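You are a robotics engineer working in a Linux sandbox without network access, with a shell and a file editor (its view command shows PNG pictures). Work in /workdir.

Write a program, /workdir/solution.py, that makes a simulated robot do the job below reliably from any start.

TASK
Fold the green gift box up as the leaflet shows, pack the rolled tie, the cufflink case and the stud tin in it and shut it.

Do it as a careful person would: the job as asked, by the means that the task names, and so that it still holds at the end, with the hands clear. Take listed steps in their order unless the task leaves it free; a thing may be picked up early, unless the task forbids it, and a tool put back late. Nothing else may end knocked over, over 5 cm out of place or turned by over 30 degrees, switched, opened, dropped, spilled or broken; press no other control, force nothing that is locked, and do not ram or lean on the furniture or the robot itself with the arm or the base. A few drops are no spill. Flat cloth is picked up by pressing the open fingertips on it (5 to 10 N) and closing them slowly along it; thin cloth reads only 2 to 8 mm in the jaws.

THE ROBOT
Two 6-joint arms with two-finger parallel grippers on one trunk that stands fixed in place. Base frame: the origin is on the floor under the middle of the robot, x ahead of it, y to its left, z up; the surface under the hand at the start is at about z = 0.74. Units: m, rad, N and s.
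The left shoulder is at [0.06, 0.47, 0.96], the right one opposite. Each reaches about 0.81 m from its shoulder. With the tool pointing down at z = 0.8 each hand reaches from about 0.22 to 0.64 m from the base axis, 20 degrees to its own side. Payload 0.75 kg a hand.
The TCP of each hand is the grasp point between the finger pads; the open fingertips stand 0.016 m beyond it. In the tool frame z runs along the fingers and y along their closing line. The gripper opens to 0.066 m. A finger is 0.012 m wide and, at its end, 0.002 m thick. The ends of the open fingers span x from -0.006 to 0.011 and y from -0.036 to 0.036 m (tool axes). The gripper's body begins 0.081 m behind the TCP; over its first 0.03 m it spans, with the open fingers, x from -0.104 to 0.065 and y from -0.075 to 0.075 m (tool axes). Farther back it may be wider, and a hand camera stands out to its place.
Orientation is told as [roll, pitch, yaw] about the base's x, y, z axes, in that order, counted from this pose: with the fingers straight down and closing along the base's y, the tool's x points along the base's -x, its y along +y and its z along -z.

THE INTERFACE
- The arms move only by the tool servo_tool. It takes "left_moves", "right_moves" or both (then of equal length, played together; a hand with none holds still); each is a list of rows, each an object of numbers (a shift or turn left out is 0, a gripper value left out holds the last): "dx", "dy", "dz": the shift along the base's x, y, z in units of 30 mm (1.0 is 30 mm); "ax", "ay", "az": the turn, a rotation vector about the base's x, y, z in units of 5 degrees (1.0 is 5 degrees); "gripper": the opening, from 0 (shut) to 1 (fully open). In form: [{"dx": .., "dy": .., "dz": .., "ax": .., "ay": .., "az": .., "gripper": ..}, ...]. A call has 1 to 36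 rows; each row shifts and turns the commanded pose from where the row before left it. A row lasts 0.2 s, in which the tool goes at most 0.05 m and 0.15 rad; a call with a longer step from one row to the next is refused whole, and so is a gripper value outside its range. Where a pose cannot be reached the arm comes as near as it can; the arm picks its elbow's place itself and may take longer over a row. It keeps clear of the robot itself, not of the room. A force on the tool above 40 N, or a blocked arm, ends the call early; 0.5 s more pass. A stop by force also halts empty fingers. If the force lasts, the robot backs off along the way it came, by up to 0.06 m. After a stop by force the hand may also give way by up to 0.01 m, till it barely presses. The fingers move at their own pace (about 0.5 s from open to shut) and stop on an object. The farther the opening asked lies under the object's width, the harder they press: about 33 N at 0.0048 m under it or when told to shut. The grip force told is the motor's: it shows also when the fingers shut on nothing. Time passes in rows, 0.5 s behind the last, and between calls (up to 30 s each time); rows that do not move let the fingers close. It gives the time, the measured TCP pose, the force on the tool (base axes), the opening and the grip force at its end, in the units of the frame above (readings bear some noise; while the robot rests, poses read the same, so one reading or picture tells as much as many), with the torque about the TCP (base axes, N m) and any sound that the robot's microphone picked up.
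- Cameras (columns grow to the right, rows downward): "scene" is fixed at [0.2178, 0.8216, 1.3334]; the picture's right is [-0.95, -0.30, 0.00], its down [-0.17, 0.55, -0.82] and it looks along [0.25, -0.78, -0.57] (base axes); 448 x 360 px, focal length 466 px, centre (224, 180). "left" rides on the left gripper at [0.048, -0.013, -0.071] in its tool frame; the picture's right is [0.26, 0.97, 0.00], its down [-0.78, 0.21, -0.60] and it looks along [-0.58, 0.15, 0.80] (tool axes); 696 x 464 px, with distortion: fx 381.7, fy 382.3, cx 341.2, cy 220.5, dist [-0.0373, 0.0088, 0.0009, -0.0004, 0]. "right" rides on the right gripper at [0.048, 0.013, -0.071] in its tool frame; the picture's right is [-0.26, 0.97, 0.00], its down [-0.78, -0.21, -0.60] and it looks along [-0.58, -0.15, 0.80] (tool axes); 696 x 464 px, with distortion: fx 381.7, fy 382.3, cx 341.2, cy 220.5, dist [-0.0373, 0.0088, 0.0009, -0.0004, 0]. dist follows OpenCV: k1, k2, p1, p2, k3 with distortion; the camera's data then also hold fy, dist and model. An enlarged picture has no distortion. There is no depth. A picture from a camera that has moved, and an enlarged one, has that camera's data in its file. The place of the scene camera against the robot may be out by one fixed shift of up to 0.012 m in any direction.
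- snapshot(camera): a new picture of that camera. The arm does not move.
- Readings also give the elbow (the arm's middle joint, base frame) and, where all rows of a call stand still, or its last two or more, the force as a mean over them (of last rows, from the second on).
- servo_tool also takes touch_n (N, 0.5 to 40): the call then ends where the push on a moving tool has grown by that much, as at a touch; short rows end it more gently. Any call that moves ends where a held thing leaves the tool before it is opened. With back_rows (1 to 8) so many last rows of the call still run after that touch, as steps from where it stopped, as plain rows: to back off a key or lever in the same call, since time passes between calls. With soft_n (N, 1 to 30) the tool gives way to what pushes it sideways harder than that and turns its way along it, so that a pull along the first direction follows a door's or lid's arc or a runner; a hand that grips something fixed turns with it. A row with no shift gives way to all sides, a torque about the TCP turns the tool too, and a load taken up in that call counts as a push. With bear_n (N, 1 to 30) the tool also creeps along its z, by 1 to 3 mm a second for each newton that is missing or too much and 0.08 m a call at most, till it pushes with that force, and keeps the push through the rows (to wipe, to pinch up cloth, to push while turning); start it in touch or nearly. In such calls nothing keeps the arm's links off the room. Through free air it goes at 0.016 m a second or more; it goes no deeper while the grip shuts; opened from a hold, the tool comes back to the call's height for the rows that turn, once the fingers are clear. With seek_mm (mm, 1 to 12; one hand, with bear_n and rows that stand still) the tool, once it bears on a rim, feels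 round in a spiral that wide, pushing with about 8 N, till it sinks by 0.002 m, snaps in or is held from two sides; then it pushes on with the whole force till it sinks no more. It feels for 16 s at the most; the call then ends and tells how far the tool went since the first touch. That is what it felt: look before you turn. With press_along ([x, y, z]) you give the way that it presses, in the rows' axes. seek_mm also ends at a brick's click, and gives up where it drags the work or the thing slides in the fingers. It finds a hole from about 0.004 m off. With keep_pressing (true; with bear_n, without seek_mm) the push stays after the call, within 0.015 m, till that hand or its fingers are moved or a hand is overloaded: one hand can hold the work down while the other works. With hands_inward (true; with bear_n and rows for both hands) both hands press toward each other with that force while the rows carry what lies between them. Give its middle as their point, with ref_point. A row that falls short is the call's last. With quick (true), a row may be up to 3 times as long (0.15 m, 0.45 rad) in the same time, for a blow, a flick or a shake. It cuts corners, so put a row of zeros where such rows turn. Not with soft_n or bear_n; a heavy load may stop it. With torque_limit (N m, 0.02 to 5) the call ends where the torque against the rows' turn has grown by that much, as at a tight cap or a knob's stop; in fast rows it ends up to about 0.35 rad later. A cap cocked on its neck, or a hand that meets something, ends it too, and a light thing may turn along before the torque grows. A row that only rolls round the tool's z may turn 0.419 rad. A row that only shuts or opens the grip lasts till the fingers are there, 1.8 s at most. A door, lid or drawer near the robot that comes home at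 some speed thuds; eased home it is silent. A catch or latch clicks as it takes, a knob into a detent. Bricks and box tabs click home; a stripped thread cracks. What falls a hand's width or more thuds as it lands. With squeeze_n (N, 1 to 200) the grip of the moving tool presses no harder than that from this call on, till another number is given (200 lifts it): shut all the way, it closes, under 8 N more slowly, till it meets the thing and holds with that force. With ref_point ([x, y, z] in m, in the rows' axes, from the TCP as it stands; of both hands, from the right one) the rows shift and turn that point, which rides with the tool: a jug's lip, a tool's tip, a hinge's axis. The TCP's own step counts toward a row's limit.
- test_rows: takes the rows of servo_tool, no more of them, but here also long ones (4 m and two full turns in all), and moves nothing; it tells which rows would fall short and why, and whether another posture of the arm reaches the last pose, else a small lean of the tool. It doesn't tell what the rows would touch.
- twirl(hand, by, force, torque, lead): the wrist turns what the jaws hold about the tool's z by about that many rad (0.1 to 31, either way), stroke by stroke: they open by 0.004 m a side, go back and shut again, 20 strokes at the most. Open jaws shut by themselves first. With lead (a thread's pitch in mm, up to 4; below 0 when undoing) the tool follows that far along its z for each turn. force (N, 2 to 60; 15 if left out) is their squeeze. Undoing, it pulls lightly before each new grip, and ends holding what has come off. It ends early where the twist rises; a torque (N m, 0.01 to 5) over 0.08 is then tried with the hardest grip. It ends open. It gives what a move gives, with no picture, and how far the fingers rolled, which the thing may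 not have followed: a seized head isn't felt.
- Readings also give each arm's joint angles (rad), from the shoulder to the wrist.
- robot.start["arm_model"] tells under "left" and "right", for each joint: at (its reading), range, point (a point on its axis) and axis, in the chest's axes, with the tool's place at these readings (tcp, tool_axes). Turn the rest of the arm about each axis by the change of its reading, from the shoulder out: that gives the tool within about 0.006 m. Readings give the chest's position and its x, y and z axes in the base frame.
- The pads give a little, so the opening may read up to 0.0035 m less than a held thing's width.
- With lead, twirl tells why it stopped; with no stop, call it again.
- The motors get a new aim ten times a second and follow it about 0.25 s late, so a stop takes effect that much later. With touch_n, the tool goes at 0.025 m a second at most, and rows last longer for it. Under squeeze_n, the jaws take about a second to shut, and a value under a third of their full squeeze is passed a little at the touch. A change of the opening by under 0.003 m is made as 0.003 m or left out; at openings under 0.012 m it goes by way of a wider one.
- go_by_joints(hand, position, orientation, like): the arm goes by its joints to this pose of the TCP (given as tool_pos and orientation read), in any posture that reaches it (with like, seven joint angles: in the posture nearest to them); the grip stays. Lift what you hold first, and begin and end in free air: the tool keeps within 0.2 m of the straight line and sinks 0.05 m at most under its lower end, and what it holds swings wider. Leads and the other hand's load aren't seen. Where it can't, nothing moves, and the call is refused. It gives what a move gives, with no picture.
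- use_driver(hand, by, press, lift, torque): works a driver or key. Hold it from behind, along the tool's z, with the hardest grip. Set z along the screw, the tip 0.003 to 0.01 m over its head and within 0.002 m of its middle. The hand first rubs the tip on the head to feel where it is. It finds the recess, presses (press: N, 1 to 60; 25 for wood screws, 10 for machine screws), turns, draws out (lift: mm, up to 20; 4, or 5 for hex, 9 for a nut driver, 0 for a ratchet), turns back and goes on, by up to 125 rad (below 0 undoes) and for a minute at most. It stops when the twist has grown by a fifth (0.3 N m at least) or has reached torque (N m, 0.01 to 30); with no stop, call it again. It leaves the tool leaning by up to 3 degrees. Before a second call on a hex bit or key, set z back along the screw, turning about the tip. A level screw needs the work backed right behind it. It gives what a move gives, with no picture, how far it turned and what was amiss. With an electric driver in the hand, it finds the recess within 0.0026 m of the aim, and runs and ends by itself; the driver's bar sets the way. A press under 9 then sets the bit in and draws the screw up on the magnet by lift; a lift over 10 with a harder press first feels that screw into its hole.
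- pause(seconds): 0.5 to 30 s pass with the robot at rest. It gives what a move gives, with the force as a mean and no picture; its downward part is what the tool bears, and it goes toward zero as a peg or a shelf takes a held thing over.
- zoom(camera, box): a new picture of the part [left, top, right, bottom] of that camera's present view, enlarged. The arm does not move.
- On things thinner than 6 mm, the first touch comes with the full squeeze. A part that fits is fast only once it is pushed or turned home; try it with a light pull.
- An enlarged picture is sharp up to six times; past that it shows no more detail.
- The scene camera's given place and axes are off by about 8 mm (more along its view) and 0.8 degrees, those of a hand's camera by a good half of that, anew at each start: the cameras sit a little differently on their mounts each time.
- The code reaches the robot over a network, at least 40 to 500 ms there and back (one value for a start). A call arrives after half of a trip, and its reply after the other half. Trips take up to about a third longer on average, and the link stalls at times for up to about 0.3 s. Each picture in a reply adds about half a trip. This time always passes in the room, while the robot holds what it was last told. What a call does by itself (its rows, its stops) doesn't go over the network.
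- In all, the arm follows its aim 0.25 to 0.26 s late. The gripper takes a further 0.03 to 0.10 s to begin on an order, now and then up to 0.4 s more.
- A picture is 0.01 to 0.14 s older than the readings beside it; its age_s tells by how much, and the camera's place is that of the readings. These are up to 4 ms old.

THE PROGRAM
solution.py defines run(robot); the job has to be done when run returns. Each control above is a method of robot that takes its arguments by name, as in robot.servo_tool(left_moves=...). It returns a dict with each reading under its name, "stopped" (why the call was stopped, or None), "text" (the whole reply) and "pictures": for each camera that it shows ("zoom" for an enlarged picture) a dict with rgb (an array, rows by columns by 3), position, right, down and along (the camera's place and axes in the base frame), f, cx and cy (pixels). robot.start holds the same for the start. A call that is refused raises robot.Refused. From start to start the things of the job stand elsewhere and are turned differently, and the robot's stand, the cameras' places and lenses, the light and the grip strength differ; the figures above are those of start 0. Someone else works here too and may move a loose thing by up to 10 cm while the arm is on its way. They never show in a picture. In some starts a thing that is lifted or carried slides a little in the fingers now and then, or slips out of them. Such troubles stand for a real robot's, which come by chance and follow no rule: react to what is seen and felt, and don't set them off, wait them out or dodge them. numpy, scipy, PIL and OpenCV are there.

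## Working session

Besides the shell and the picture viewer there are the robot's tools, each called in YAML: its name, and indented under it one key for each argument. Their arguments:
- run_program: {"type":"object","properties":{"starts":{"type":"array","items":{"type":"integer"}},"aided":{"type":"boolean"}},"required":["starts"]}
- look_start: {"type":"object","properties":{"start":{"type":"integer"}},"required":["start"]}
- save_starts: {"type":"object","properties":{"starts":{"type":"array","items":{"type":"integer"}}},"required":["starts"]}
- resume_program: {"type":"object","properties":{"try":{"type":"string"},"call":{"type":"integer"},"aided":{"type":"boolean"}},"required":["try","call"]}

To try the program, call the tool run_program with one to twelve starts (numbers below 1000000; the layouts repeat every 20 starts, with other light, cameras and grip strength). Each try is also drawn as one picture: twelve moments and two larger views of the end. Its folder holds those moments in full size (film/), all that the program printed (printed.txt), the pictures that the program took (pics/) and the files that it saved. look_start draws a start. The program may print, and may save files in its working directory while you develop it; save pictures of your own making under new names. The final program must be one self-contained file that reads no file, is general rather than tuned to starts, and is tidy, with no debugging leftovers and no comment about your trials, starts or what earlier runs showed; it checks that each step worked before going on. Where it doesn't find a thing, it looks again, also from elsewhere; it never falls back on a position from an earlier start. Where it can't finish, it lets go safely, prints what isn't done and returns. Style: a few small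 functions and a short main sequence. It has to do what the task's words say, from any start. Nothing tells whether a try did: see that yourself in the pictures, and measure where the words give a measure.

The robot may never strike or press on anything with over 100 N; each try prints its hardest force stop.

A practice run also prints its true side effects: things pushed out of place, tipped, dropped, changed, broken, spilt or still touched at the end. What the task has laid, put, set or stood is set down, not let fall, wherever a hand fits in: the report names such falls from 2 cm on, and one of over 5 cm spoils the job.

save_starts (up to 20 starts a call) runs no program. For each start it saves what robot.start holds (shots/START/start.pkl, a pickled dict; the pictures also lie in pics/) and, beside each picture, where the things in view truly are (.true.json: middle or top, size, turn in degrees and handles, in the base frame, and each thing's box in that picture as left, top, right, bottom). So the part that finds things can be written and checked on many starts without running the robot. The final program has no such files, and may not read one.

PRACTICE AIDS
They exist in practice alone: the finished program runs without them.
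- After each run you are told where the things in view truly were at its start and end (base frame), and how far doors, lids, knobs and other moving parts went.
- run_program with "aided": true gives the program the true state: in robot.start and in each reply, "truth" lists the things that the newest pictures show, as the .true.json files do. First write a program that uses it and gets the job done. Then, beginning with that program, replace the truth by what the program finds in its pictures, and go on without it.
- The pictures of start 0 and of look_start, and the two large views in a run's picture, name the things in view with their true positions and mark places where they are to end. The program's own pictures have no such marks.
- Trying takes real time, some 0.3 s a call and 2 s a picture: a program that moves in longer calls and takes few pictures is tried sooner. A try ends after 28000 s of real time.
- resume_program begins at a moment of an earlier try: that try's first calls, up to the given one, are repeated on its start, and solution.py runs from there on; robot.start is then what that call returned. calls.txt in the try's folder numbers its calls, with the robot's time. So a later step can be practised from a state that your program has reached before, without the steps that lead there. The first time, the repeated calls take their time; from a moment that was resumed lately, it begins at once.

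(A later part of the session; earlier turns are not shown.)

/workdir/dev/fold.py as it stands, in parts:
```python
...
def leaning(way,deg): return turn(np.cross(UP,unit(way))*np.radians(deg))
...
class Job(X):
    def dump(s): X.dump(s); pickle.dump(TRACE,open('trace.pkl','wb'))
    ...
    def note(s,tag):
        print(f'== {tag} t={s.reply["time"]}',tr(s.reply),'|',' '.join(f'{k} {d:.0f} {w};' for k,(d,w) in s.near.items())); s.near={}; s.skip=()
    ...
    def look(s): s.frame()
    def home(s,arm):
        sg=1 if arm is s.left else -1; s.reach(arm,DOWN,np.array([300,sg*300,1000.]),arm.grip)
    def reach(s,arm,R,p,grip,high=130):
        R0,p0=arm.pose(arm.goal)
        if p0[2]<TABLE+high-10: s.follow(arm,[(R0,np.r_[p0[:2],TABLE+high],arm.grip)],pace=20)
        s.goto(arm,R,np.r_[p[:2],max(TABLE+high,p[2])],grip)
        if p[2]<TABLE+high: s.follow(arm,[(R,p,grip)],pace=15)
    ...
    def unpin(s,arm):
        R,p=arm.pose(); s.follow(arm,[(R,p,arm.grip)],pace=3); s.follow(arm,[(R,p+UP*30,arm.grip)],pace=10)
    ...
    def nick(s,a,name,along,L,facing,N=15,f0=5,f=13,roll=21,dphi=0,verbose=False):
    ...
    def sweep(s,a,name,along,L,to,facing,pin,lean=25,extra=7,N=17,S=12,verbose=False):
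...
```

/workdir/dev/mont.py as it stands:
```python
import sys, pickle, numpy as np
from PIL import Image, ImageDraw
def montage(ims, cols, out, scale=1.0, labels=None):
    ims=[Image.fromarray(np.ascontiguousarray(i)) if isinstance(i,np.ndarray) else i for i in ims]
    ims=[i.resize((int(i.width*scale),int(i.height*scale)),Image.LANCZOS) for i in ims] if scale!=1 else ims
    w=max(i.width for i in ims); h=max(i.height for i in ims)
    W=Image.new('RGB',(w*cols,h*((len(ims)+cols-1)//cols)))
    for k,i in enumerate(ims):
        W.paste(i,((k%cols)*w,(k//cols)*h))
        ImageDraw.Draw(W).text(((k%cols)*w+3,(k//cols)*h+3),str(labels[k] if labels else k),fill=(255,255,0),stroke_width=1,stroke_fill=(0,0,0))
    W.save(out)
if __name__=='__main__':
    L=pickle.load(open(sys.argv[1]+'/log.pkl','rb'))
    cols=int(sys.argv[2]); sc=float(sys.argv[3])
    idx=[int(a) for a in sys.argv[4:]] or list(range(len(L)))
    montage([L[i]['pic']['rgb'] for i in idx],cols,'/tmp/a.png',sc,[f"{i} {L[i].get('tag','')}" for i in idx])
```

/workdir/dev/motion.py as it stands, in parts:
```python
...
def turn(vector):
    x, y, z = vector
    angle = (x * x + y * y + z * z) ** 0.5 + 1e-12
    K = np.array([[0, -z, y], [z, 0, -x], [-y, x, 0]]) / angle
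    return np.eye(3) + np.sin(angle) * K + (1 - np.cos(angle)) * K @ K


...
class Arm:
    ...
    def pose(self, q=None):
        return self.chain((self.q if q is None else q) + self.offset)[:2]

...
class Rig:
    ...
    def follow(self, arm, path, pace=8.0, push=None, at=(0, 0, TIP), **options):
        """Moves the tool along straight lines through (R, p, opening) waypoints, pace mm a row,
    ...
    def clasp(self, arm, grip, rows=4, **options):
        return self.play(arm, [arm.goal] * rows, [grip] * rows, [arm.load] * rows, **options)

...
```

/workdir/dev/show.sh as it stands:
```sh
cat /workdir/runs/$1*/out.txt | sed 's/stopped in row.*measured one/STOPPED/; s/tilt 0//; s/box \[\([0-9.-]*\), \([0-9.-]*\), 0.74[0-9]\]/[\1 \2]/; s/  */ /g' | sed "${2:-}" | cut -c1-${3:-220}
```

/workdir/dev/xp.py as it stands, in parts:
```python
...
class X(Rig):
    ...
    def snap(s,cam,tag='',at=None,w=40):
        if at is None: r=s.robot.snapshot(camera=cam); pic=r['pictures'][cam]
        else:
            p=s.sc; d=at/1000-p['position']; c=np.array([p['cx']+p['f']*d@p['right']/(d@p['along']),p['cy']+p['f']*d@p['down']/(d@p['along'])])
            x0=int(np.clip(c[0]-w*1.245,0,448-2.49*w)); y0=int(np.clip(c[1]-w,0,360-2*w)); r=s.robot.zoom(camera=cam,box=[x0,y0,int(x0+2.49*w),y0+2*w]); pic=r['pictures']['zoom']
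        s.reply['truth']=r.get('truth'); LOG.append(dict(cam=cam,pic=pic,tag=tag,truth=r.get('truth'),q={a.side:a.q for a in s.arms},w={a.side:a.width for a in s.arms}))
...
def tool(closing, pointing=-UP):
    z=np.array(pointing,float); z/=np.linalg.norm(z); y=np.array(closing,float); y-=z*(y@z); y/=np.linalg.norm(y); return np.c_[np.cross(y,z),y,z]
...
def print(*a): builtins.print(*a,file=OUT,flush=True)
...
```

```bash
cd /workdir; cat dev/fold4.py; ls runs/053_start18 runs/053_start18/film; python3 dev/lay.py | head -40
```

```text
"""aided physics development, fourth edition"""
from fold3 import *
import fold3
class Job(fold3.Job):
    def strip(s,a,name,L,facing,pin,to=95,lean=35,S=11,verbose=False):
        out,H,axis,R0,g=s.edge(name,0,facing); R=turn(axis*rad(-3))@R0; at=(0,33*g,TIP); T=lambda a_,z:(R,H+out*a_+UP*z-R@at,66)
        s.reach(a,*T(L+7,8)); s.follow(a,[T(L+7,0)],pace=2,push=-UP*7,at=at); s.ease(a); s.pin(s.other(a),pin,lean=lean)
        s.follow(a,[T(L,0)],pace=2,push=-UP*6-out*S,at=at); s.say(a,'pushed')
        E=lambda th:T(L*np.cos(rad(th))+1.5*np.sin(rad(th)),L*np.sin(rad(th))-np.interp(th,[45,90],[0,9]))
        s.follow(a,[E(t) for t in (10,20,30,45)],pace=4,push=-out*S+UP*2,at=at); s.say(a,'45')
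        s.follow(a,[E(t) for t in (60,75,90,to)],pace=5,push=-out*S*0.4,at=at); s.say(a,'top')
        s.follow(a,[T(0.5*L,L*0.8),T(L*0.95,L*0.6),T(L*0.95,L*1.1)],pace=9); s.note(name)
    def roll(s,verbose=True):
        s.look(); a=s.right; u,v,_=s.B.T; R=tool(v)
        T=lambda vv,z,w=46:(R,s.W(0,vv-w/2,z+TIP),w)
        rest=s.ang('front wall')+s.ang('wall top')/2; E=lambda th:T(-81.5-101.7*np.cos(rad(th))-8,101.7*np.sin(rad(th))-13)
        R_,p,w=E(rest); s.reach(a,R_,p-v*12,w)
        s.follow(a,[E(t) for t in np.linspace(rest,90,4)],pace=6,push=v*2); s.say(a,'upright')
        for b in (15,30,45,60,75,90):
            t=rad(b); F=np.interp(b,[15,30,90],[8,11,6]); s.follow(a,[T(-78+39*np.sin(t)-3*np.cos(t),51.2+39*np.cos(t))],pace=4,push=F*(v*np.cos(t)-UP*np.sin(t))); s.say(a,f'over {b}')
            if b in (45,90): s.snap('scene','',s.W(0,-70,40),45)
        for c in (15,30,45,60,75,90):
            t=rad(c); vv=-74.7+32*np.cos(t)+1.5*np.sin(t); s.follow(a,[T(vv,49.7-32*np.sin(t)+1.5*np.cos(t),max(9,vv+85))],pace=4,push=-UP*np.interp(c,[15,30,75],[10,10,0])); s.say(a,f'down {c}')
            if c in (45,90): s.snap('scene','',s.W(0,-70,40),45)
        s.clasp(a,0,squeeze_n=20); s.say(a,'squeezed')
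        s.clasp(a,30); s.unpin(a); s.unpin(s.left); s.note('rolled')
    def tuck(s,steps,d=33,verbose=True,snaps=()):
        s.look(); a=s.right; u,v,_=s.B.T; R=tool(v); e=lambda t:np.array([-np.cos(rad(t)),np.sin(rad(t))]); h0=np.array([-81.5,1.5])
        def state(al,tot,Mf,Mt):
            h1=h0+48.2*e(al); h2=h1+6.8*e(al+tot/2); P=h2+d*e(al+tot)+1.5*e(al+tot-90)
            arm=lambda h:np.array([P[1]-h[1],h[0]-P[0]])/1000
            F=np.linalg.solve([arm(h0),arm((h1+h2)/2)],[Mf,Mt]); w=np.clip(P[0]+88,10,60) if tot>100 else 56
            return (R,s.W(0,P[0]-w/2,P[1]+TIP),w),v*F[0]+UP*F[1]
        al,tot=s.ang('front wall'),s.ang('wall top')+s.ang('inner wall'); (R_,p,w),_=state(al,tot,0,0)
        s.reach(a,R_,p-v*16,w); s.pin(s.left,(0,60),lean=35)
        for i,st in enumerate(steps):
            T,F=state(*st); s.follow(a,[T],pace=4,push=F); s.say(a,f'{st} {s.B.T@(T[1]-s.o)+[0,T[2]/2,-TIP]} {s.B.T@F}')
            if i in snaps: s.snap('scene','',s.W(0,-70,40),35)
        s.clasp(a,0,squeeze_n=20); s.say(a,'squeezed'); print(s.reply['text'][-300:]); s.snap('scene','',s.W(0,-70,40),35)
        s.clasp(a,30); s.unpin(a); s.unpin(s.left); s.note('rolled')
runs/053_start18:
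calls.txt
film
film.png
log.pkl
out.txt
pics
printed.txt
solution.py
trace.pkl

runs/053_start18/film:
00_928s.png
01_928s.png
02_928s.png
03_979s.png
04_979s.png
05_979s.png
06_979s.png
07_979s.png
08_979s.png
09_1010s.png
10_1010s.png
11_1010s.png
0 [0.41 0.11] 32 [[0.506, -0.207], [0.592, -0.12], [0.28, -0.07]] None
1 [0.32 0.14] -2 [[0.449, -0.098], [0.366, -0.155], [0.349, -0.07]] None
2 [0.44 0.26] -19 [[0.414, -0.131], [0.419, -0.04], [0.318, 0.026]] None
3 [0.3  0.19] 1 [[0.569, -0.054], [0.326, -0.167], [0.325, -0.07]] ([0.602, 0.266], -87.0)
4 [0.44 0.04] 6 [[0.623, -0.142], [0.602, -0.234], [0.436, -0.218]] None
5 [0.31 0.11] 1 [[0.408, -0.127], [0.324, -0.125], [0.499, 0.069]] None
6 [0.47 0.12] -1 [[0.324, -0.146], [0.642, -0.108], [0.308, -0.042]] None
7 [0.31 0.13] 23 [None, [0.369, -0.104], [0.291, -0.112]] None
8 [0.26 0.2 ] -16 [[0.433, -0.012], [0.282, -0.244], [0.274, -0.05]] ([0.673, 0.247], -82.0)
9 [0.46 0.11] -7 [[0.639, -0.176], [0.596, -0.091], [0.397, -0.125]] None
10 [0.29 0.05] 15 [[0.419, -0.175], [0.298, -0.247], [0.474, -0.268]] ([0.662, 0.074], -104.0)
11 [0.26 0.07] -1 [[0.438, -0.127], [0.336, -0.206], [0.425, -0.255]] ([0.626, 0.1], -102.0)
12 [0.43 0.25] -34 [[0.535, -0.144], [0.521, 0.031], [0.383, -0.005]] None
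13 [0.37 0.2 ] -5 [[0.296, -0.081], [0.533, -0.142], [0.428, -0.067]] None
14 [0.41 0.2 ] 12 [[0.4, -0.277], [0.321, -0.09], [0.525, -0.029]] None
15 [0.36 0.12] -4 [[0.285, -0.236], [0.443, -0.204], [0.591, -0.056]] None
16 [0.44 0.07] 25 [[0.393, -0.344], [0.594, -0.264], [0.505, -0.241]] None
17 [0.42 0.06] -27 [[0.582, -0.137], [0.634, -0.302], [0.429, -0.207]] None
18 [0.39 0.01] -13 [[0.572, -0.323], [0.317, -0.36], [0.565, -0.128]] None
19 [ 0.46 -0.01] 13 [[0.535, -0.237], [0.411, -0.302], [0.282, -0.234]] None
```

View /workdir/runs/053_start18/film.png

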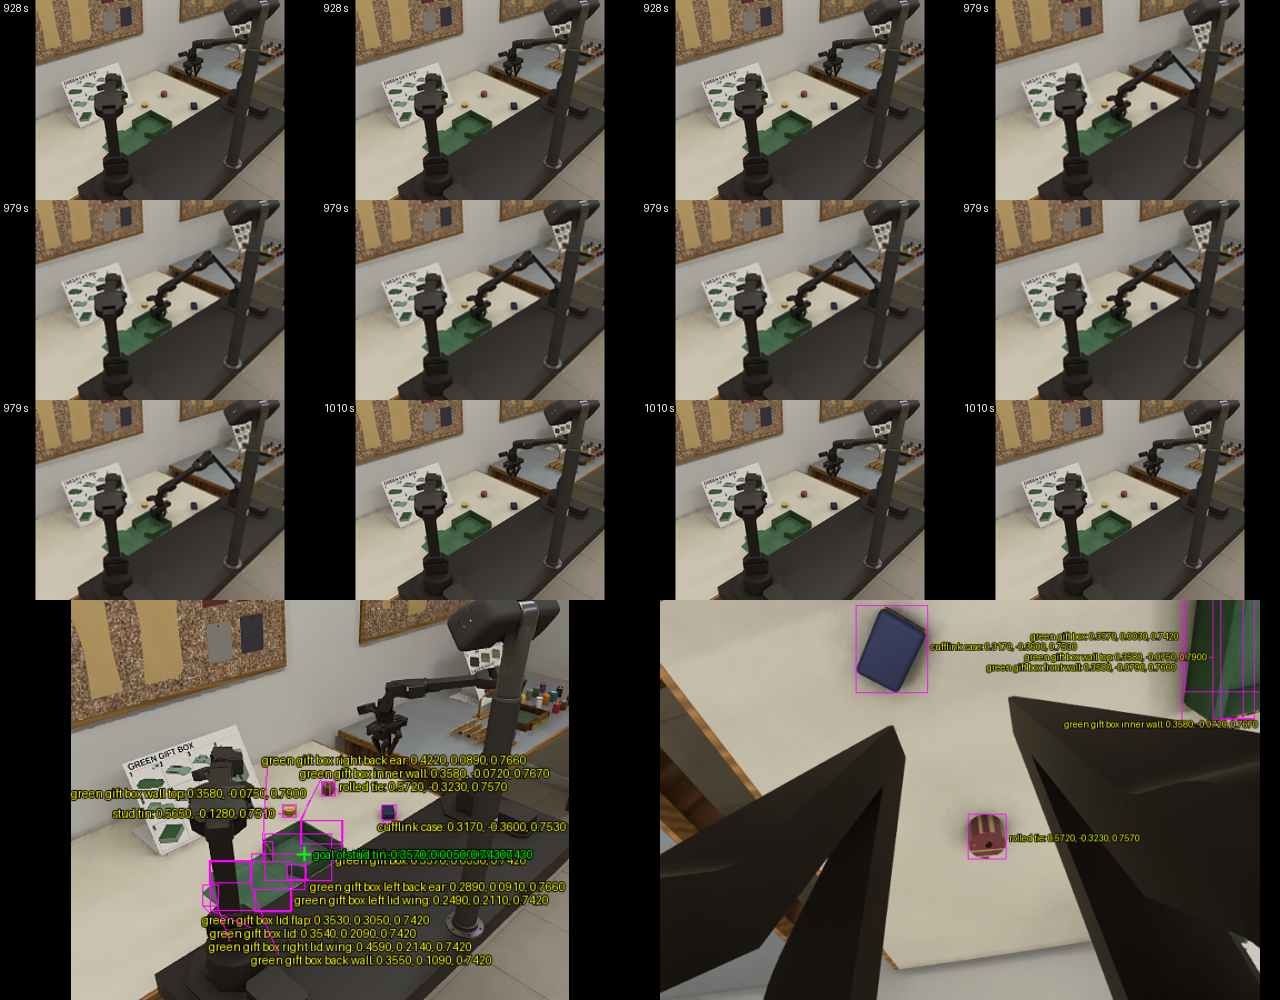

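```bash
cd /workdir; cat runs/053_start18/printed.txt | tail -30; tail -5 runs/053_start18/calls.txt | cut -c1-200; python3 -c "
import pickle,json
s=pickle.load(open('shots/18/start.pkl','rb'))
print(s.keys()); print(s['text'][:3000])
"; ls shots/18 shots/18/pics; python3 -c "
import json
for t in json.load(open('/workdir/shots/18/pics/000_scene.true.json')): print(t)
" | cut -c1-400
```

```text
424 1000.2 s servo_tool
425 1000.5 s zoom
426 1002.2 s servo_tool
427 1004.9 s servo_tool
428 1009.9 s servo_tool
dict_keys(['stopped', 'text', 'time', 'left_tool_pos', 'left_orientation', 'left_wrist_force', 'left_torque', 'left_gripper_width', 'left_grip_force', 'left_joint angles', 'left_elbow', 'right_tool_pos', 'right_orientation', 'right_wrist_force', 'right_torque', 'right_gripper_width', 'right_grip_force', 'right_joint angles', 'right_elbow', 'chest position', 'chest axes', 'pictures', 'arm_model'])
time: 0.0
left_tool_pos: [0.2892, 0.0224, 1.0655]
left_orientation: [0.016, 0.007, -0.002]
left_wrist_force: [0.8, -0.4, -0.6]
left_torque: [-0.03, -0.05, -0.03]
left_gripper_width: 0.066
left_grip_force: 0.0
left_joint angles: [1.098, 0.613, 0.0, 0.639, 0.0, 1.908, 1.094]
left_elbow: [0.1609, 0.273, 1.1711]
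right_tool_pos: [0.3101, -0.3401, 1.0307]
right_orientation: [-0.002, 0.009, 0.003]
right_wrist_force: [-0.2, -0.2, 0.0]
right_torque: [0.04, -0.03, -0.02]
right_gripper_width: 0.066
right_grip_force: 0.0
right_joint angles: [0.476, -0.243, 0.0, 1.93, 0.002, 1.463, 0.473]
right_elbow: [0.0471, -0.477, 1.2661]
chest position: [0.0001, 0.0, 0.96]
chest axes: [[1.0, 0.0, 0.0], [0.0, 1.0, 0.0], [0.0, 0.0, 1.0]]
shots/18:
pics
start.pkl

shots/18/pics:
000_left.json
000_left.png
000_left.true.json
000_right.json
000_right.png
000_right.true.json
000_scene.json
000_scene.png
000_scene.true.json
time_s
things
```

```bash
cd /workdir; cat > dev/fold6.py <<'EOF'
"""aided physics development, sixth edition"""
from fold5 import *
import fold5
class Job(fold5.Job):
    def carry(s,x,y,yaw):
        s.look(); a=s.right; u,v,_=s.B.T; R=tool(v); c=s.W(0,-77.5,34+TIP); s.reach(a,R,c,30); s.clasp(a,0,squeeze_n=10); s.say(a,'gripped')
        B=turn(UP*rad(yaw)); R=tool(B[:,1]); c=np.array([x,y,TABLE])+B@[0,-77.5,34+TIP]
        s.follow(a,[(R,c,0)],pace=10); s.say(a,'moved'); s.clasp(a,30,squeeze_n=30); s.unpin(a); s.note('carried')
EOF
cat > solution.py <<'EOF'
import sys,os; sys.path.insert(0,'/workdir/dev')
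from fold6 import *
def run(robot):
    r=Job(robot); L,R=r.left,r.right; u,v,_=r.B.T; R.grip=R.width; L.grip=L.width
    Q=tool(v); P=lambda z,w:(Q,r.W(0,-77.5,z+TIP),w)
    r.reach(R,*P(58,0))
    for N in (12,24):
        r.follow(R,[P(50,0)],pace=2,push=-UP*N,squeeze_n=10); r.say(R,f'press {N}')
    print(r.reply['text'][-300:])
    r.unpin(R); r.note('pressed')
    r.carry(378,-80,0); r.home(R)
    for name,along,Lg,facing,pin in (('wing+',245,39.9,V,(-10,160)),('wing-',245,39.9,V,(20,160)),('flap',0,39.4,U,(0,160))):
        for i in range(3):
            if r.ang(TRUE[name])<3: r.nick(L,name,225 if name!='flap' else 0,Lg,facing,f=14)
        r.note('nicked')
        if r.ang(TRUE[name])>=3: r.sweep(L,name,along,Lg,172,facing,pin,lean=30,S=11,extra=9,verbose=True)
        r.home(R); print('calls',r.calls)
    r.home(L); r.note('end')
    r.dump()
EOF
grep -n "nick(" runs/035*/solution.py runs/039*/solution.py; cat runs/039*/solution.py | tail -15
```

```text
runs/035_start18/solution.py:5:    r.bring(320,50,0); r.home(R); r.nick(L,'side+',55,48,V,verbose=True)
runs/035_start18/solution.py:6:    r.bring(376,60,5); r.home(L); r.nick(R,'side-',-55,48,-V,verbose=True)
runs/035_start18/solution.py:7:    r.bring(372,-80,0); r.home(R); r.nick(L,'wing-',235,39.9,V,dphi=1.5)
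runs/035_start18/solution.py:8:    r.bring(350,-80,0); r.home(R); r.nick(L,'wing+',235,39.9,V,dphi=-1.5)
runs/035_start18/solution.py:9:    r.nick(L,'flap',0,39.4,U); r.note('end')
import sys,os; sys.path.insert(0,'/workdir/dev')
from fold import *
def run(robot):
    r=Job(robot); L,R=r.left,r.right
    r.bring(325,50,0); r.home(R); r.pry(L,'side+',10,48,V,(-25,0),verbose=True)
    r.bring(384,50,6); r.home(L); r.pry(R,'side-',-50,48,-V,(25,-40))
    r.bring(378,-70,0); r.home(R); r.pry(L,'wing-',195,39.9,V,(30,180),lean=32)
    r.bring(350,-70,0); r.home(R); r.pry(L,'wing+',195,39.9,V,(-30,180),lean=32)
    r.home(R); r.pry(L,'flap',0,39.4,U,(-15,170),lean=32); r.note('end')
    r.dump()
```

resume_program:
  try: "053_start18"
  call: 428
  aided: true

```text
start 18: the program ran to its end; ended at 1267 s after 131 calls; force stops 0; side effects: none; picture: runs/054_start18/film.png
truly, at the start (base frame, m): green gift box middle [0.387, 0.006, 0.741], turned -13.0 degrees; rolled tie middle [0.572, -0.323, 0.757], turned 171.0 degrees; green gift box inside top [0.387, 0.007, 0.743], turned -13.0 degrees; cufflink case middle [0.317, -0.36, 0.753], turned 135.0 degrees; stud tin middle [0.565, -0.128, 0.751], turned -126.0 degrees; green gift box left side middle [0.274, 0.033, 0.741], turned to 0.0 degrees (shut 90.0, open 0.0); green gift box left front ear middle [0.25, -0.072, 0.741], turned to -0.0 degrees (shut 90.0, open 0.0); green gift box left back ear middle [0.299, 0.135, 0.741], turned to 0.0 degrees (shut 90.0, open 0.0); green gift box inner wall middle [0.35, -0.15, 0.741], turned to 0.0 degrees (shut 90.0, open 0.0); green gift box front wall middle [0.362, -0.097, 0.741], turned to -0.0 degrees (shut 90.0, open 0.0); green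 gift box back wall middle [0.411, 0.109, 0.741], turned to -0.0 degrees (shut 90.0, open 0.0); green gift box wall top middle [0.356, -0.124, 0.741], turned to -0.0 degrees (shut 90.0, open 0.0); green gift box right side middle [0.499, -0.021, 0.741], turned to 0.0 degrees (shut 90.0, open 0.0); green gift box left lid wing middle [0.333, 0.234, 0.741], turned to 0.0 degrees (shut 90.0, open 0.0); green gift box right front ear middle [0.474, -0.125, 0.741], turned to -0.0 degrees (shut 90.0, open 0.0); green gift box lid middle [0.434, 0.207, 0.741], turned to 0.0 degrees (shut 90.0, open 0.0)
truly, at the end (base frame, m): green gift box middle [0.394, -0.088, 0.742], turned 7.0 degrees; rolled tie middle [0.572, -0.323, 0.757], turned 171.0 degrees; green gift box inside top [0.393, -0.086, 0.743], turned 7.0 degrees; cufflink case middle [0.317, -0.36, 0.753], turned 135.0 degrees; stud tin middle [0.565, -0.128, 0.751], turned -126.0 degrees; green gift box lid flap middle [0.361, 0.191, 0.761], turned to 94.6 degrees (shut 90.0, open 0.0); green gift box wall top middle [0.403, -0.166, 0.79], turned to 83.6 degrees (shut 90.0, open 0.0); green gift box left front ear middle [0.34, -0.173, 0.766], turned to 89.6 degrees (shut 90.0, open 0.0); green gift box front wall middle [0.403, -0.169, 0.766], turned to 89.4 degrees (shut 90.0, open 0.0); green gift box inner wall middle [0.402, -0.162, 0.767], turned to 95.5 degrees (shut 90.0, open 0.0); green gift box left lid wing middle [0.284, 0.11, 0.76], turned to 94.1 degrees (shut 90.0, open 0.0); green gift box left side middle [0.302, -0.099, 0.766], turned to 88.9 degrees (shut 90.0, open 0.0); green gift box lid middle [0.37, 0.117, 0.741], turned to 0.0 degrees (shut 90.0, open 0.0); green gift box right lid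 wing middle [0.453, 0.13, 0.76], turned to 98.0 degrees (shut 90.0, open 0.0); green gift box right side middle [0.485, -0.078, 0.766], turned to 88.9 degrees (shut 90.0, open 0.0); green gift box left back ear middle [0.317, -0.008, 0.766], turned to 67.7 degrees (shut 90.0, open 0.0)
truly, parts that move: green gift box left side turns from 90 (shut) to 0 (open) degrees: 0 at the start, 0 to 89 on the way, 88.9 at the end; green gift box left front ear turns from 90 (shut) to 0 (open) degrees: -0 at the start, -0 to 89.6 on the way, 89.6 at the end; green gift box left back ear turns from 90 (shut) to 0 (open) degrees: 0 at the start, 0 to 67.7 on the way, 67.7 at the end; green gift box inner wall turns from 90 (shut) to 0 (open) degrees: 0 at the start, 0 to 108.1 on the way, 95.5 at the end; green gift box front wall turns from 90 (shut) to 0 (open) degrees: -0 at the start, -0 to 90.6 on the way, 89.4 at the end; green gift box back wall turns from 90 (shut) to 0 (open) degrees: -0 at the start, -0.1 to 0.2 on the way, -0 at the end; green gift box wall top turns from 90 (shut) to 0 (open) degrees: -0 at the start, -0 to 84.3 on the way, 83.6 at the end; green gift box right side turns from 90 (shut) to 0 (open) degrees: 0 at the start, 0 to 89 on the way, 88.9 at the end
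```

```bash
cd /workdir; sh dev/show.sh 054 's/LS=8[0-9.]* //; s/RS=8[0-9.]* //; s/[LR]Fe=[0-9.]* //g; s/[LR]Be=[0-9.]* //g'
```

```text
press 12 [ -4. -79.5 51.2] [ -4. -79.5 51.2] w 0.0 g 2 F [-5.5 -5.1 23.1] | [0.357 0.003] 1.0 FW=90.6 WT=81.1 IW=98.0 heard: click, click
press 24 [ -3.8 -79.5 51. ] [ -3.8 -79.5 51. ] w 0.0 g 2 F [-4.8 -6.2 35.2] | [0.357 0.003] 1.0 FW=90.6 WT=82.9 IW=96.2 
es: [0.908, 0.674, 0.0, 1.419, 0.052, 1.066, 0.937]
right_elbow: [0.2041, -0.2859, 1.1569]
right joints allow a turn about the tool's z of: [2.094, -4.014]
chest position: [-0.0003, 0.0, 0.96]
chest axes: [[1.0, 0.0, 0.0005], [0.0, 1.0, 0.0], [-0.0005, 0.0, 1.0]]
stops so far: 1, the hardest at 40 N
== pressed t=1021.7 [0.357 0.004] 1.0 FW=89.4 WT=84.2 IW=94.9 | 
gripped [ -5.9 -83.8 31.6] [ -6. -74.9 31.6] w 8.9 g 13 F [ 0.3 -2.3 2.8] | [0.357 0.005] 1.0 FW=89.5 WT=84.3 IW=96.2 
moved [ 17.4 -165.7 32.9] [ 17.5 -156.8 32.9] w 8.9 g 13 F [ 8.8 8. -4.9] | [0.383 -0.078] 1.0 FW=89.5 WT=84.3 IW=96.2 
== carried t=1036.2 [0.382 -0.078] 1.0 FW=89.4 WT=83.6 IW=95.5 | 
NICK wing+ {'N': 15, 'f0': 5, 'f': 14, 'dphi': 0} w 55.6 27.8 top 8.6 rest 6.5 [0.385 -0.083] 5.0 til
== nicked t=1063.4 [0.385 -0.083] 5.0 FW=89.4 WT=83.6 RW=6.5 | l-leaf -2 finger;
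arc 20 [122.1 247.9 9.6] [ 56.2 246.9 13.6] w 66.0 g 0 F [17.9 -5. -5. ] | [0.39 -0.078] 7.0 WT=83.6 IW=95.5 RW=21.0 
arc 30 [120. 247.9 14.7] [ 54.1 246.7 18.9] w 66.0 g 0 F [20. -5.9 -6.2] | [0.39 -0.078] 7.0 WT=83.6 IW=95.5 RW=29.1 
arc 40 [115.7 247.5 21.2] [ 49.8 246.4 25.4] w 66.0 g 0 F [16.5 -4.4 -3.8] | [0.39 -0.078] 7.0 WT=83.6 IW=95.5 RW=40.6 
arc 50 [111.2 247.5 25.9] [ 45.3 246.5 30.1] w 66.0 g 0 F [17.2 -6.3 -2.1] | [0.39 -0.078] 7.0 WT=83.6 IW=95.5 RW=50.2 
arc 60 [107.2 247.5 29.1] [ 41.3 246.6 32.8] w 66.0 g 0 F [18.1 -5.7 -0.8] | [0.39 -0.078] 7.0 WT=83.6 IW=95.5 RW=57.4 
arc 75 [ 99.1 246.7 32.4] [ 33.2 246.4 35.9] w 66.0 g 0 F [15.2 -8.4 -1.2] | [0.39 -0.078] 7.0 WT=83.6 IW=95.5 RW=70.9 
arc 90 [ 87.6 245.9 31.6] [ 21.7 245.5 35.1] w 66.0 g 0 F [14.4 -9.4 -1.5] | [0.39 -0.078] 7.0 WT=83.6 IW=95.5 RW=88.2 
arc 105 [ 78. 245.8 30.8] [ 12.1 245.7 34.3] w 66.0 g 0 F [14.1 -9.1 -1.9] | [0.39 -0.078] 7.0 WT=83.6 IW=95.5 RW=105.9 
arc 120 [ 70.9 245.7 28.3] [ 5. 245.5 32. ] w 66.0 g 0 F [13. -9.5 -2.3] | [0.39 -0.078] 7.0 WT=83.6 IW=95.5 RW=120.3 
arc 135 [ 58. 246.1 18.3] [ -7.9 245.7 22.9] w 66.0 g 0 F [ 6.2 -2.9 5.1] | [0.39 -0.078] 7.0 WT=83.6 IW=95.5 RW=149.9 
arc 150 [ 49.1 248.9 7.5] [-16.7 248.4 13.1] w 66.0 g 0 F [ 9.5 -5.8 14.7] | [0.39 -0.078] 7.0 WT=83.6 IW=95.5 RW=172.0 
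arc 165 [ 49.2 248.7 7.4] [-15.2 248.2 12.1] w 64.6 g 0 F [ 2.5 -4.2 22.6] | [0.39 -0.078] 7.0 WT=83.6 IW=95.5 RW=172.0 
arc 172 [ 49.3 249. 7.2] [-13.9 248.5 11.4] w 63.4 g 0 F [-1.2 -1. 30.2] | [0.39 -0.078] 7.0 WT=83.6 IW=95.5 RW=172.0 
== wing+ t=1106.6 [0.39 -0.078] 7.0 WT=83.6 IW=95.5 RW=98.1 | l-leaf 11 finger; r-card 9 finger/bear-; hands 9 cam/d405;
calls 53
NICK wing- {'N': 15, 'f0': 5, 'f': 14, 'dphi': 0} w 62.2 58.3 top 37.3 rest 10.3 [0.391 -0.076] 9.0 til
== nicked t=1135.7 [0.391 -0.076] 9.0 FW=89.4 WT=83.6 LW=10.3 RW=98.0 | l-plate -1 rail;
arc 20 [-53.8 247.3 13.7] [-119.7 247.9 9.6] w 66.0 g 0 F [-7.1 3.8 -6. ] | [0.391 -0.075] 8.0 WT=83.6 IW=95.5 LW=17.7 RW=98.0 
arc 30 [-51.4 247.4 19.8] [-117.3 248. 15.9] w 66.0 g 0 F [-6.2 3.7 -7. ] | [0.391 -0.074] 8.0 WT=83.6 IW=95.5 LW=27.1 RW=98.0 
arc 40 [-49. 247.9 23.7] [-114.9 248.5 19.7] w 66.0 g 0 F [-7.6 3.2 -7.8] | [0.391 -0.074] 8.0 WT=83.6 IW=95.5 LW=33.6 RW=98.0 
arc 50 [-44.9 248.9 27.3] [-110.7 249.6 23.5] w 66.0 g 0 F [-6.9 2.2 -8.3] | [0.39 -0.074] 7.0 WT=83.6 IW=95.5 LW=40.1 RW=98.0 
arc 60 [-42. 248.7 30.3] [-107.9 249.6 26.6] w 66.0 g 0 F [-8.5 3.8 -6.7] | [0.39 -0.074] 7.0 WT=83.6 IW=95.5 LW=46.2 RW=98.0 
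arc 75 [-34.8 248.3 35.4] [-100.7 249.1 32. ] w 66.0 g 0 F [-8.7 4.8 -4.2] | [0.39 -0.074] 7.0 WT=83.6 IW=95.5 LW=59.5 RW=98.0 
arc 90 [-22.7 247. 36.5] [-88.6 247.6 33.1] w 66.0 g 0 F [-8.9 8. 3. ] | [0.39 -0.074] 7.0 WT=83.6 IW=95.5 LW=78.5 RW=98.0 
arc 105 [-15.8 247.2 35.3] [-81.7 247.7 31.9] w 66.0 g 0 F [-9.9 6.6 3. ] | [0.39 -0.074] 7.0 WT=83.6 IW=95.5 LW=88.4 RW=98.0 
arc 120 [ -9.3 247.9 31.8] [-75.2 248. 28.6] w 66.0 g 0 F [-9.7 7.9 5.8] | [0.39 -0.074] 7.0 WT=83.6 IW=95.5 LW=101.8 RW=98.0 
arc 135 [ -0.4 247.6 26.8] [-66.3 247.8 23.6] w 66.0 g 0 F [-8. 6.2 7. ] | [0.39 -0.074] 7.0 WT=83.6 IW=95.5 LW=123.1 RW=98.0 
arc 150 [ 6.3 250.4 16.1] [-59.6 250.9 12.2] w 66.0 g 0 F [-6.8 3. 7.9] | [0.39 -0.074] 7.0 WT=83.6 IW=95.5 LW=153.6 RW=98.0 
arc 165 [ 8.6 250.9 9.2] [-57.2 251.1 5.7] w 65.8 g 0 F [-2.1 3.5 12.6] | [0.39 -0.074] 7.0 WT=83.6 IW=95.5 LW=172.0 RW=98.0 
arc 172 [ 8.5 250.3 8.8] [-56.9 251. 5.5] w 65.5 g 0 F [-1.4 7.2 19.9] | [0.39 -0.074] 7.0 WT=83.6 IW=95.5 LW=172.0 RW=98.0 
== wing- t=1179.3 [0.391 -0.074] 7.0 WT=83.6 IW=95.5 LW=94.1 RW=98.0 | l-plate -5 rail; r-card 9 finger/bear+; hands 15 cam/d405;
calls 91
NICK flap {'N': 15, 'f0': 5, 'f': 14, 'dphi': 0} w 63.9 60.0 top 37.3 rest 10.9 [0.393 -0.094] 7.0 til
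== nicked t=1213.1 [0.393 -0.094] 7.0 FW=89.4 WT=83.6 IW=95.5 LW=94.1 RW=98.0 Fl=10.9 | 
arc 20 [ 2.1 255.6 13.5] [ 1.1 321.6 9.8] w 66.1 g 1 F [-1.3 17.7 -2.2] | [0.395 -0.091] 7.0 WT=83.6 IW=95.5 LW=94.1 RW=98.0 Fl=25.9 
arc 30 [ 1.8 250.1 23.1] [ 0.8 315.9 18.8] w 66.0 g 1 F [-2.8 16.8 -0.2] | [0.395 -0.091] 7.0 WT=83.6 IW=95.5 LW=94.1 RW=98.0 Fl=41.1 
arc 40 [ 0.5 239.3 28.5] [ 0.1 305.1 23.2] w 66.0 g 1 F [-0.2 7.3 -8.5] | [0.395 -0.091] 7.0 WT=83.6 IW=95.5 LW=94.1 RW=98.0 Fl=60.0 
arc 50 [ -0.5 234.5 32.9] [ -0.7 300.3 27.8] w 66.0 g 1 F [-1.5 6.7 -7.5] | [0.395 -0.091] 7.0 WT=83.6 IW=95.5 LW=94.1 RW=98.0 Fl=68.7 
arc 60 [ -1. 232.5 32.9] [ -1.2 298.3 28.4] w 66.0 g 1 F [-5.5 11.9 0.6] | [0.395 -0.091] 7.0 WT=83.6 IW=95.5 LW=94.1 RW=98.0 Fl=72.5 
arc 75 [ -1.1 226. 34.3] [ -1.4 291.9 30.1] w 66.0 g 1 F [-6.2 12.1 0.7] | [0.395 -0.091] 7.0 WT=83.6 IW=95.5 LW=94.1 RW=98.0 Fl=82.5 
arc 90 [ -1.1 216.2 34.4] [ -1.5 282.1 30.4] w 66.0 g 1 F [-6.1 14. 0.3] | [0.395 -0.091] 7.0 WT=83.6 IW=95.5 LW=94.1 RW=98.0 Fl=99.9 
arc 105 [ -1.3 211. 33.1] [ -1.5 276.8 29.4] w 66.0 g 1 F [-5.4 13.1 1.5] | [0.395 -0.091] 7.0 WT=83.6 IW=95.5 LW=94.1 RW=98.0 Fl=110.4 
arc 120 [ -1.3 203.4 29.2] [ -1.6 269.3 25.9] w 66.0 g 1 F [-5.8 12.8 3.3] | [0.395 -0.091] 7.0 WT=83.6 IW=95.5 LW=94.1 RW=98.0 Fl=126.1 
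arc 135 [ -1.9 197.5 24. ] [ -1.9 263.4 20.7] w 66.0 g 1 F [-4.1 10.1 5.7] | [0.395 -0.091] 7.0 WT=83.6 IW=95.5 LW=94.1 RW=98.0 Fl=141.5 
arc 150 [ -1.9 192.2 16.3] [ -2.7 258.1 12.6] w 66.0 g 1 F [-6.2 15.8 8.4] | [0.395 -0.091] 7.0 WT=83.6 IW=95.5 LW=94.1 RW=98.0 Fl=159.7 
arc 165 [ 0.8 193.2 9.7] [ -0.8 258.5 6.3] w 65.4 g 0 F [-6.3 12.3 11.8] | [0.395 -0.091] 7.0 WT=83.6 IW=95.5 LW=94.1 RW=98.0 Fl=171.6 
arc 172 [ 1.1 192.9 9.4] [ -0.8 258.5 6. ] w 65.7 g 0 F [-8.8 15.3 18.4] | [0.395 -0.091] 7.0 WT=83.6 IW=95.5 LW=94.1 RW=98.0 Fl=172.0 
== flap t=1255.1 [0.394 -0.088] 7.0 WT=83.6 IW=95.5 LW=94.1 RW=98.0 Fl=94.6 | r-card 16 finger/bear+; hands 1 rail/d405;
calls 129
== end t=1266.8 [0.394 -0.088] 7.0 FW=89.4 WT=83.6 IW=95.5 LW=94.1 RW=98.0 Fl=94.6 | 
```

```bash
cd /workdir
tail -2 runs/054_start18/calls.txt; cat >> dev/fold6.py <<'EOF'
    def grab(s):
        s.look(); a=s.right; u,v,_=s.B.T; R=leaning(-v,20)@tool(v); R=tool(v); s.reach(a,R,s.W(0,-77.5,34+TIP),30); s.clasp(a,0,squeeze_n=12); s.say(a,'gripped')
    def lid(s,bws,lids,S=5,verbose=True):
        a=s.left; s.look(); u,v,_=s.B.T; axis=np.cross(v,UP); R0=tool(v); R0=R0 if R0[:,0]@U<0 else tool(-v); g=np.sign(R0[:,1]@v); at=(0,33*g,TIP)
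        def T(vv,z,phi=-3):
            R=turn(axis*rad(phi))@R0; return R,s.W(0,vv,z)-R@at,66
        e=lambda t:np.array([np.cos(rad(t)),np.sin(rad(t))])
        def E(bw,lid=0,below=4,back=0):
            P=np.array([81.5,1.5])+48*e(bw)+(154.8-back)*e(bw+lid)+1.5*e(bw+lid-90); return T(P[0],max(1,P[1]-below))
        s.reach(a,*T(294,2)); s.follow(a,[T(284,1)],pace=2,push=-v*S,at=at); s.say(a,'pushed')
        for bw in bws:
            s.follow(a,[E(bw,0,below=np.interp(bw,[0,45,90],[0,0,14]))],pace=6,push=-v*S*np.cos(rad(bw))**2+2.5*(UP*np.cos(rad(bw))-v*np.sin(rad(bw))),at=at); s.say(a,f'bw {bw}')
        s.snap('scene','',s.W(0,80,80),60)
        for l in lids:
            s.follow(a,[E(90,l,0,15)],pace=6,push=2.5*(-UP*np.sin(rad(l))-v*np.cos(rad(l))),at=at); s.say(a,f'lid {l}')
        s.follow(a,[E(90,0,0,15),E(70,0,0,15),E(45,0,0,15)],pace=10); R,p=a.pose(); s.follow(a,[(R,p+v*40,66)]); s.note('lid')
EOF
cat > solution.py <<'EOF'
import sys,os; sys.path.insert(0,'/workdir/dev')
from fold6 import *
def run(robot):
    r=Job(robot); L,R=r.left,r.right; u,v,_=r.B.T; R.grip=R.width; L.grip=L.width
    r.carry(350,-60,0); r.grab()
    r.lid((5,10,15,20,25,30,40,50,60,75,90),())
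    r.snap('scene','',r.W(0,80,80),60)
    r.clasp(R,30); r.unpin(R); r.home(R); r.home(L); r.note('end')
    r.dump()
EOF
```

```text
558 1264.3 s servo_tool
559 1266.8 s servo_tool
```

resume_program:
  try: "054_start18"
  call: 559
  aided: true

```text
start 18: the program ran to its end; ended at 1334 s after 35 calls; force stops 0; side effects: none; picture: runs/055_start18/film.png
truly, at the start (base frame, m): green gift box middle [0.387, 0.006, 0.741], turned -13.0 degrees; rolled tie middle [0.572, -0.323, 0.757], turned 171.0 degrees; green gift box inside top [0.387, 0.007, 0.743], turned -13.0 degrees; cufflink case middle [0.317, -0.36, 0.753], turned 135.0 degrees; stud tin middle [0.565, -0.128, 0.751], turned -126.0 degrees; green gift box left side middle [0.274, 0.033, 0.741], turned to 0.0 degrees (shut 90.0, open 0.0); green gift box left front ear middle [0.25, -0.072, 0.741], turned to -0.0 degrees (shut 90.0, open 0.0); green gift box left back ear middle [0.299, 0.135, 0.741], turned to 0.0 degrees (shut 90.0, open 0.0); green gift box inner wall middle [0.35, -0.15, 0.741], turned to 0.0 degrees (shut 90.0, open 0.0); green gift box front wall middle [0.362, -0.097, 0.741], turned to -0.0 degrees (shut 90.0, open 0.0); green gift box back wall middle [0.411, 0.109, 0.741], turned to -0.0 degrees (shut 90.0, open 0.0); green gift box wall top middle [0.356, -0.124, 0.741], turned to -0.0 degrees (shut 90.0, open 0.0); green gift box right side middle [0.499, -0.021, 0.741], turned to 0.0 degrees (shut 90.0, open 0.0); green gift box left lid wing middle [0.333, 0.234, 0.741], turned to 0.0 degrees (shut 90.0, open 0.0); green gift box right front ear middle [0.474, -0.125, 0.741], turned to -0.0 degrees (shut 90.0, open 0.0); green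 gift box lid middle [0.434, 0.207, 0.741], turned to 0.0 degrees (shut 90.0, open 0.0)
truly, at the end (base frame, m): green gift box middle [0.356, -0.059, 0.742], turned -2.0 degrees; rolled tie middle [0.572, -0.323, 0.757], turned 171.0 degrees; green gift box inside top [0.356, -0.057, 0.743], turned -2.0 degrees; cufflink case middle [0.317, -0.36, 0.753], turned 135.0 degrees; stud tin middle [0.565, -0.128, 0.751], turned -126.0 degrees; green gift box lid flap middle [0.366, 0.219, 0.779], turned to 94.6 degrees (shut 90.0, open 0.0); green gift box wall top middle [0.353, -0.137, 0.79], turned to 82.4 degrees (shut 90.0, open 0.0); green gift box left lid wing middle [0.278, 0.151, 0.769], turned to 94.0 degrees (shut 90.0, open 0.0); green gift box front wall middle [0.353, -0.14, 0.766], turned to 89.4 degrees (shut 90.0, open 0.0); green gift box inner wall middle [0.353, -0.133, 0.767], turned to 96.6 degrees (shut 90.0, open 0.0); green gift box lid middle [0.364, 0.147, 0.751], turned to 7.0 degrees (shut 90.0, open 0.0); green gift box right front ear middle [0.416, -0.139, 0.766], turned to 89.6 degrees (shut 90.0, open 0.0); green gift box right lid wing middle [0.448, 0.145, 0.769], turned to 98.0 degrees (shut 90.0, open 0.0); green gift box left side middle [0.264, -0.055, 0.766], turned to 88.9 degrees (shut 90.0, open 0.0); green gift box left back ear middle [0.292, 0.032, 0.766], turned to 68.1 degrees (shut 90.0, open 0.0); green gift box right side middle [0.448, -0.062, 0.766], turned to 89.0 degrees (shut 90.0, open 0.0)
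truly, parts that move: green gift box left side turns from 90 (shut) to 0 (open) degrees: 0 at the start, 0 to 89 on the way, 88.9 at the end; green gift box left front ear turns from 90 (shut) to 0 (open) degrees: -0 at the start, -0 to -0 on the way, -0 at the end; green gift box left back ear turns from 90 (shut) to 0 (open) degrees: 0 at the start, 0 to 68.1 on the way, 68.1 at the end; green gift box inner wall turns from 90 (shut) to 0 (open) degrees: 0 at the start, 0 to 100.6 on the way, 96.6 at the end; green gift box front wall turns from 90 (shut) to 0 (open) degrees: -0 at the start, -0 to 90.6 on the way, 89.4 at the end; green gift box back wall turns from 90 (shut) to 0 (open) degrees: -0 at the start, -0.7 to 9.2 on the way, -0.3 at the end; green gift box wall top turns from 90 (shut) to 0 (open) degrees: -0 at the start, -0 to 84.3 on the way, 82.4 at the end; green gift box right side turns from 90 (shut) to 0 (open) degrees: 0 at the start, 0 to 89 on the way, 89 at the end
```

```bash
cd /workdir; sh dev/show.sh 055 's/[LR]Fe=[0-9.]* //g; s/[FI]W=[0-9.]* //g;s/WT=[0-9.]* //g'; python3 dev/mont.py runs/055_start18 2 1
```

```text
gripped [ -3.1 -84.8 32.4] [ -3.2 -75.6 32.3] w 9.2 g 8 F [ 0.3 -0.2 5.9] | [0.393 -0.089] 7.0 LS=88.9 RS=88.9 LBe=67.7 RBe=75.9 LW=94.1 Fl=94.6 
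moved [-49.7 -49.4 32.1] [-48.5 -40.3 32. ] w 9.2 g 9 F [ 9.3 7.1 -6. ] | [0.355 -0.059] -1.0 LS=88.9 RS=88.9 LBe=67.7 RBe=75.9 LW=94.1 Fl=94.6 
== carried t=1280.9 [0.354 -0.058] -1.0 LS=88.9 RS=88.9 LBe=67.7 RBe=75.9 LW=94.1 Fl=94.6 | r-card 20 finger/top;
gripped [ -5.2 -83.6 31.9] [ -5.2 -74.7 31.9] w 8.9 g 14 F [-0.5 -0.2 5.7] | [0.355 -0.058] -1.0 LS=88.9 RS=88.9 LBe=67.7 RBe=75.9 LW=94.1 Fl=94.6 
pushed [ 0.2 217.7 5.3] [ 0.1 283.5 1.5] w 66.0 g 1 F [-8.3 14.5 2.9] | [0.355 -0.059] -1.0 LS=88.9 RS=88.9 LBe=67.7 LW=94.1 RW=98.0 Fl=94.6 
bw 5 [ 2.1 215.9 22.1] [ 2.4 281.8 18.3] w 66.0 g 0 F [-2.3 8.6 -6.5] | [0.356 -0.059] -2.0 LS=88.9 RS=88.9 LBe=67.7 BW=2.3 Lid=3.4 LW=94.1 RW=98.0 Fl=94.6 
bw 10 [ 2.6 213.1 40.8] [ 2.9 279. 36.8] w 66.0 g 1 F [-1.8 8.1 -6.7] | [0.356 -0.06] -2.0 LS=88.9 RS=88.9 LBe=67.7 BW=5.1 Lid=6.8 LW=94.1 RW=98.0 Fl=94.6 
bw 15 [ 3.2 208.5 58.6] [ 3.5 274.4 54.5] w 66.0 g 1 F [-2.4 6.9 -6.5] | [0.356 -0.06] -2.0 LS=88.9 RS=88.9 LBe=67.7 BW=8.1 Lid=9.6 LW=94.1 RW=98.0 Fl=94.6 
bw 20 [ 3.5 202.3 75.8] [ 3.8 268.1 71.5] w 66.0 g 0 F [-2.2 5.9 -7.4] | [0.356 -0.06] -2.0 LS=88.9 RS=88.9 LBe=67.7 BW=9.0 Lid=15.2 LW=94.1 RW=98.0 Fl=94.6 
bw 25 [ 3.3 193.5 92.6] [ 3.8 259.4 88.2] w 66.0 g 1 F [-0.4 3.7 -6.6] | [0.356 -0.06] -2.0 LS=88.9 RS=88.9 LBe=67.8 BW=9.1 Lid=22.0 LW=94.1 RW=98.0 Fl=94.6 
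bw 30 [ 2.6 185.2 107.6] [ 3.2 250.9 103.2] w 65.8 g 1 F [-1.4 2.3 -7.7] | [0.356 -0.06] -2.0 tilt 1 LS=88.9 RS=88.9 LBe=68.0 BW=9.2 Lid=26.8 LW=94.1 RW=98.0 Fl=94.6 
bw 40 [ 2.6 163. 137.5] [ 3.3 228.3 132.8] w 65.5 g 0 F [-1. 0.9 -6.5] | [0.356 -0.059] -2.0 LS=89.0 RS=89.0 LBe=68.1 BW=-0.7 Lid=7.0 LW=94.0 RW=98.0 Fl=94.6 
bw 50 [ 1.6 139.8 159.3] [ 2.4 205.1 155. ] w 65.5 g 0 F [-9.5 9.9 -1.8] | [0.356 -0.059] -2.0 LS=89.0 RS=89.0 LBe=68.1 RBe=75.9 Lid=7.0 LW=94.0 RW=98.0 Fl=94.6 
bw 60 [ 2.4 111.4 174.1] [ 3.3 176.8 169.9] w 65.5 g 0 F [-8.9 10.6 -2.1] | [0.356 -0.059] -2.0 LS=89.0 RS=89.0 LBe=68.1 RBe=75.9 Lid=7.0 LW=94.0 RW=98.0 
bw 75 [ 3.2 64. 188.5] [ 3.6 129.4 184.7] w 65.5 g 0 F [-9.8 13.7 -4.5] | [0.356 -0.059] -2.0 LS=89.0 RS=89.0 LBe=68.1 RBe=75.9 Lid=7.0 LW=94.0 RW=98.0 
bw 90 [ 2.6 11.5 188.7] [ 3.1 76.9 185. ] w 65.5 g 0 F [-12.2 20. -5.6] | [0.356 -0.059] -2.0 LS=88.9 RS=89.0 LBe=68.1 RBe=75.9 Lid=7.0 LW=94.0 RW=98.0 
== lid t=1321.8 [0.356 -0.059] -2.0 LS=88.9 RS=89.0 LBe=68.1 Lid=7.0 LW=94.0 RW=98.0 Fl=94.6 | l-card 5 finger/flap; r-card 20 finger/top;
== end t=1333.6 [0.356 -0.059] -2.0 LS=88.9 RS=89.0 LBe=68.1 Lid=7.0 LW=94.0 RW=98.0 Fl=94.6 | r-card 19 finger/top;
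```

```bash
cd /workdir
cat >> dev/fold6.py <<'EOF'
    def plough(s,sg,grip=0):
        a=s.left; s.look(); u,v,_=s.B.T; R=leaning(v,8)@tool(u)
        P=lambda d,vv,w,z=30:(R,s.W(sg*(91.5-d+w/2),vv,z)-R@[0,0,TIP],w)
        s.reach(a,*P(30,116,50)); s.follow(a,[P(30,95,50),P(24,46,40)],pace=6); s.say(a,'ploughed')
        s.follow(a,[P(12,44,14)],pace=6); s.clasp(a,grip,squeeze_n=15); s.say(a,'pinched')
        s.follow(a,[P(28,50,40),P(28,50,40,75)],pace=10,squeeze_n=30); s.note('ear')
    def hoist(s,angles):
        a=s.left; s.look(); u,v,_=s.B.T; axis=np.cross(v,UP); R0=leaning(v,25)@tool(u); H=s.W(0,81.5,1.5); c=s.W(84,188,24)
        def P(t,w):
            Q=turn(axis*rad(t)); return Q@R0,H+Q@(c-H)-Q@R0@[0,0,TIP],w
        R,p,_=P(0,30); s.reach(a,R,p-R[:,2]*30,30); s.follow(a,[P(0,30)]); s.clasp(a,0,squeeze_n=20); s.say(a,'pinched')
        for t in angles:
            s.follow(a,[P(t,0)],pace=6,push=np.interp(t,[0,15,45],[0,5,3])*(UP*np.cos(rad(t))-v*np.sin(rad(t)))); s.say(a,f'hoist {t}')
        s.snap('scene','',s.W(0,80,80),60)
        s.follow(a,[P(t/2,0)],pace=8); s.clasp(a,30); R,p=a.pose(); s.follow(a,[(R,p-R[:,2]*50,30)]); s.note('hoisted')
EOF
cat > solution.py <<'EOF'
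import sys,os; sys.path.insert(0,'/workdir/dev')
from fold6 import *
def run(robot):
    r=Job(robot); L,R=r.left,r.right; u,v,_=r.B.T; R.grip=R.width; L.grip=L.width
    r.carry(345,-60,0); r.pin(R,(0,-25),lean=25)
    r.plough(1); r.plough(-1); r.unpin(R); r.home(L)
    r.pin(R,(10,25),lean=35)
    r.hoist((10,20,30,40,50))
    r.snap('scene','',r.W(0,80,80),60)
    r.unpin(R); r.home(R); r.home(L); r.note('end')
    r.dump()
EOF
```

```text
(no output)
```

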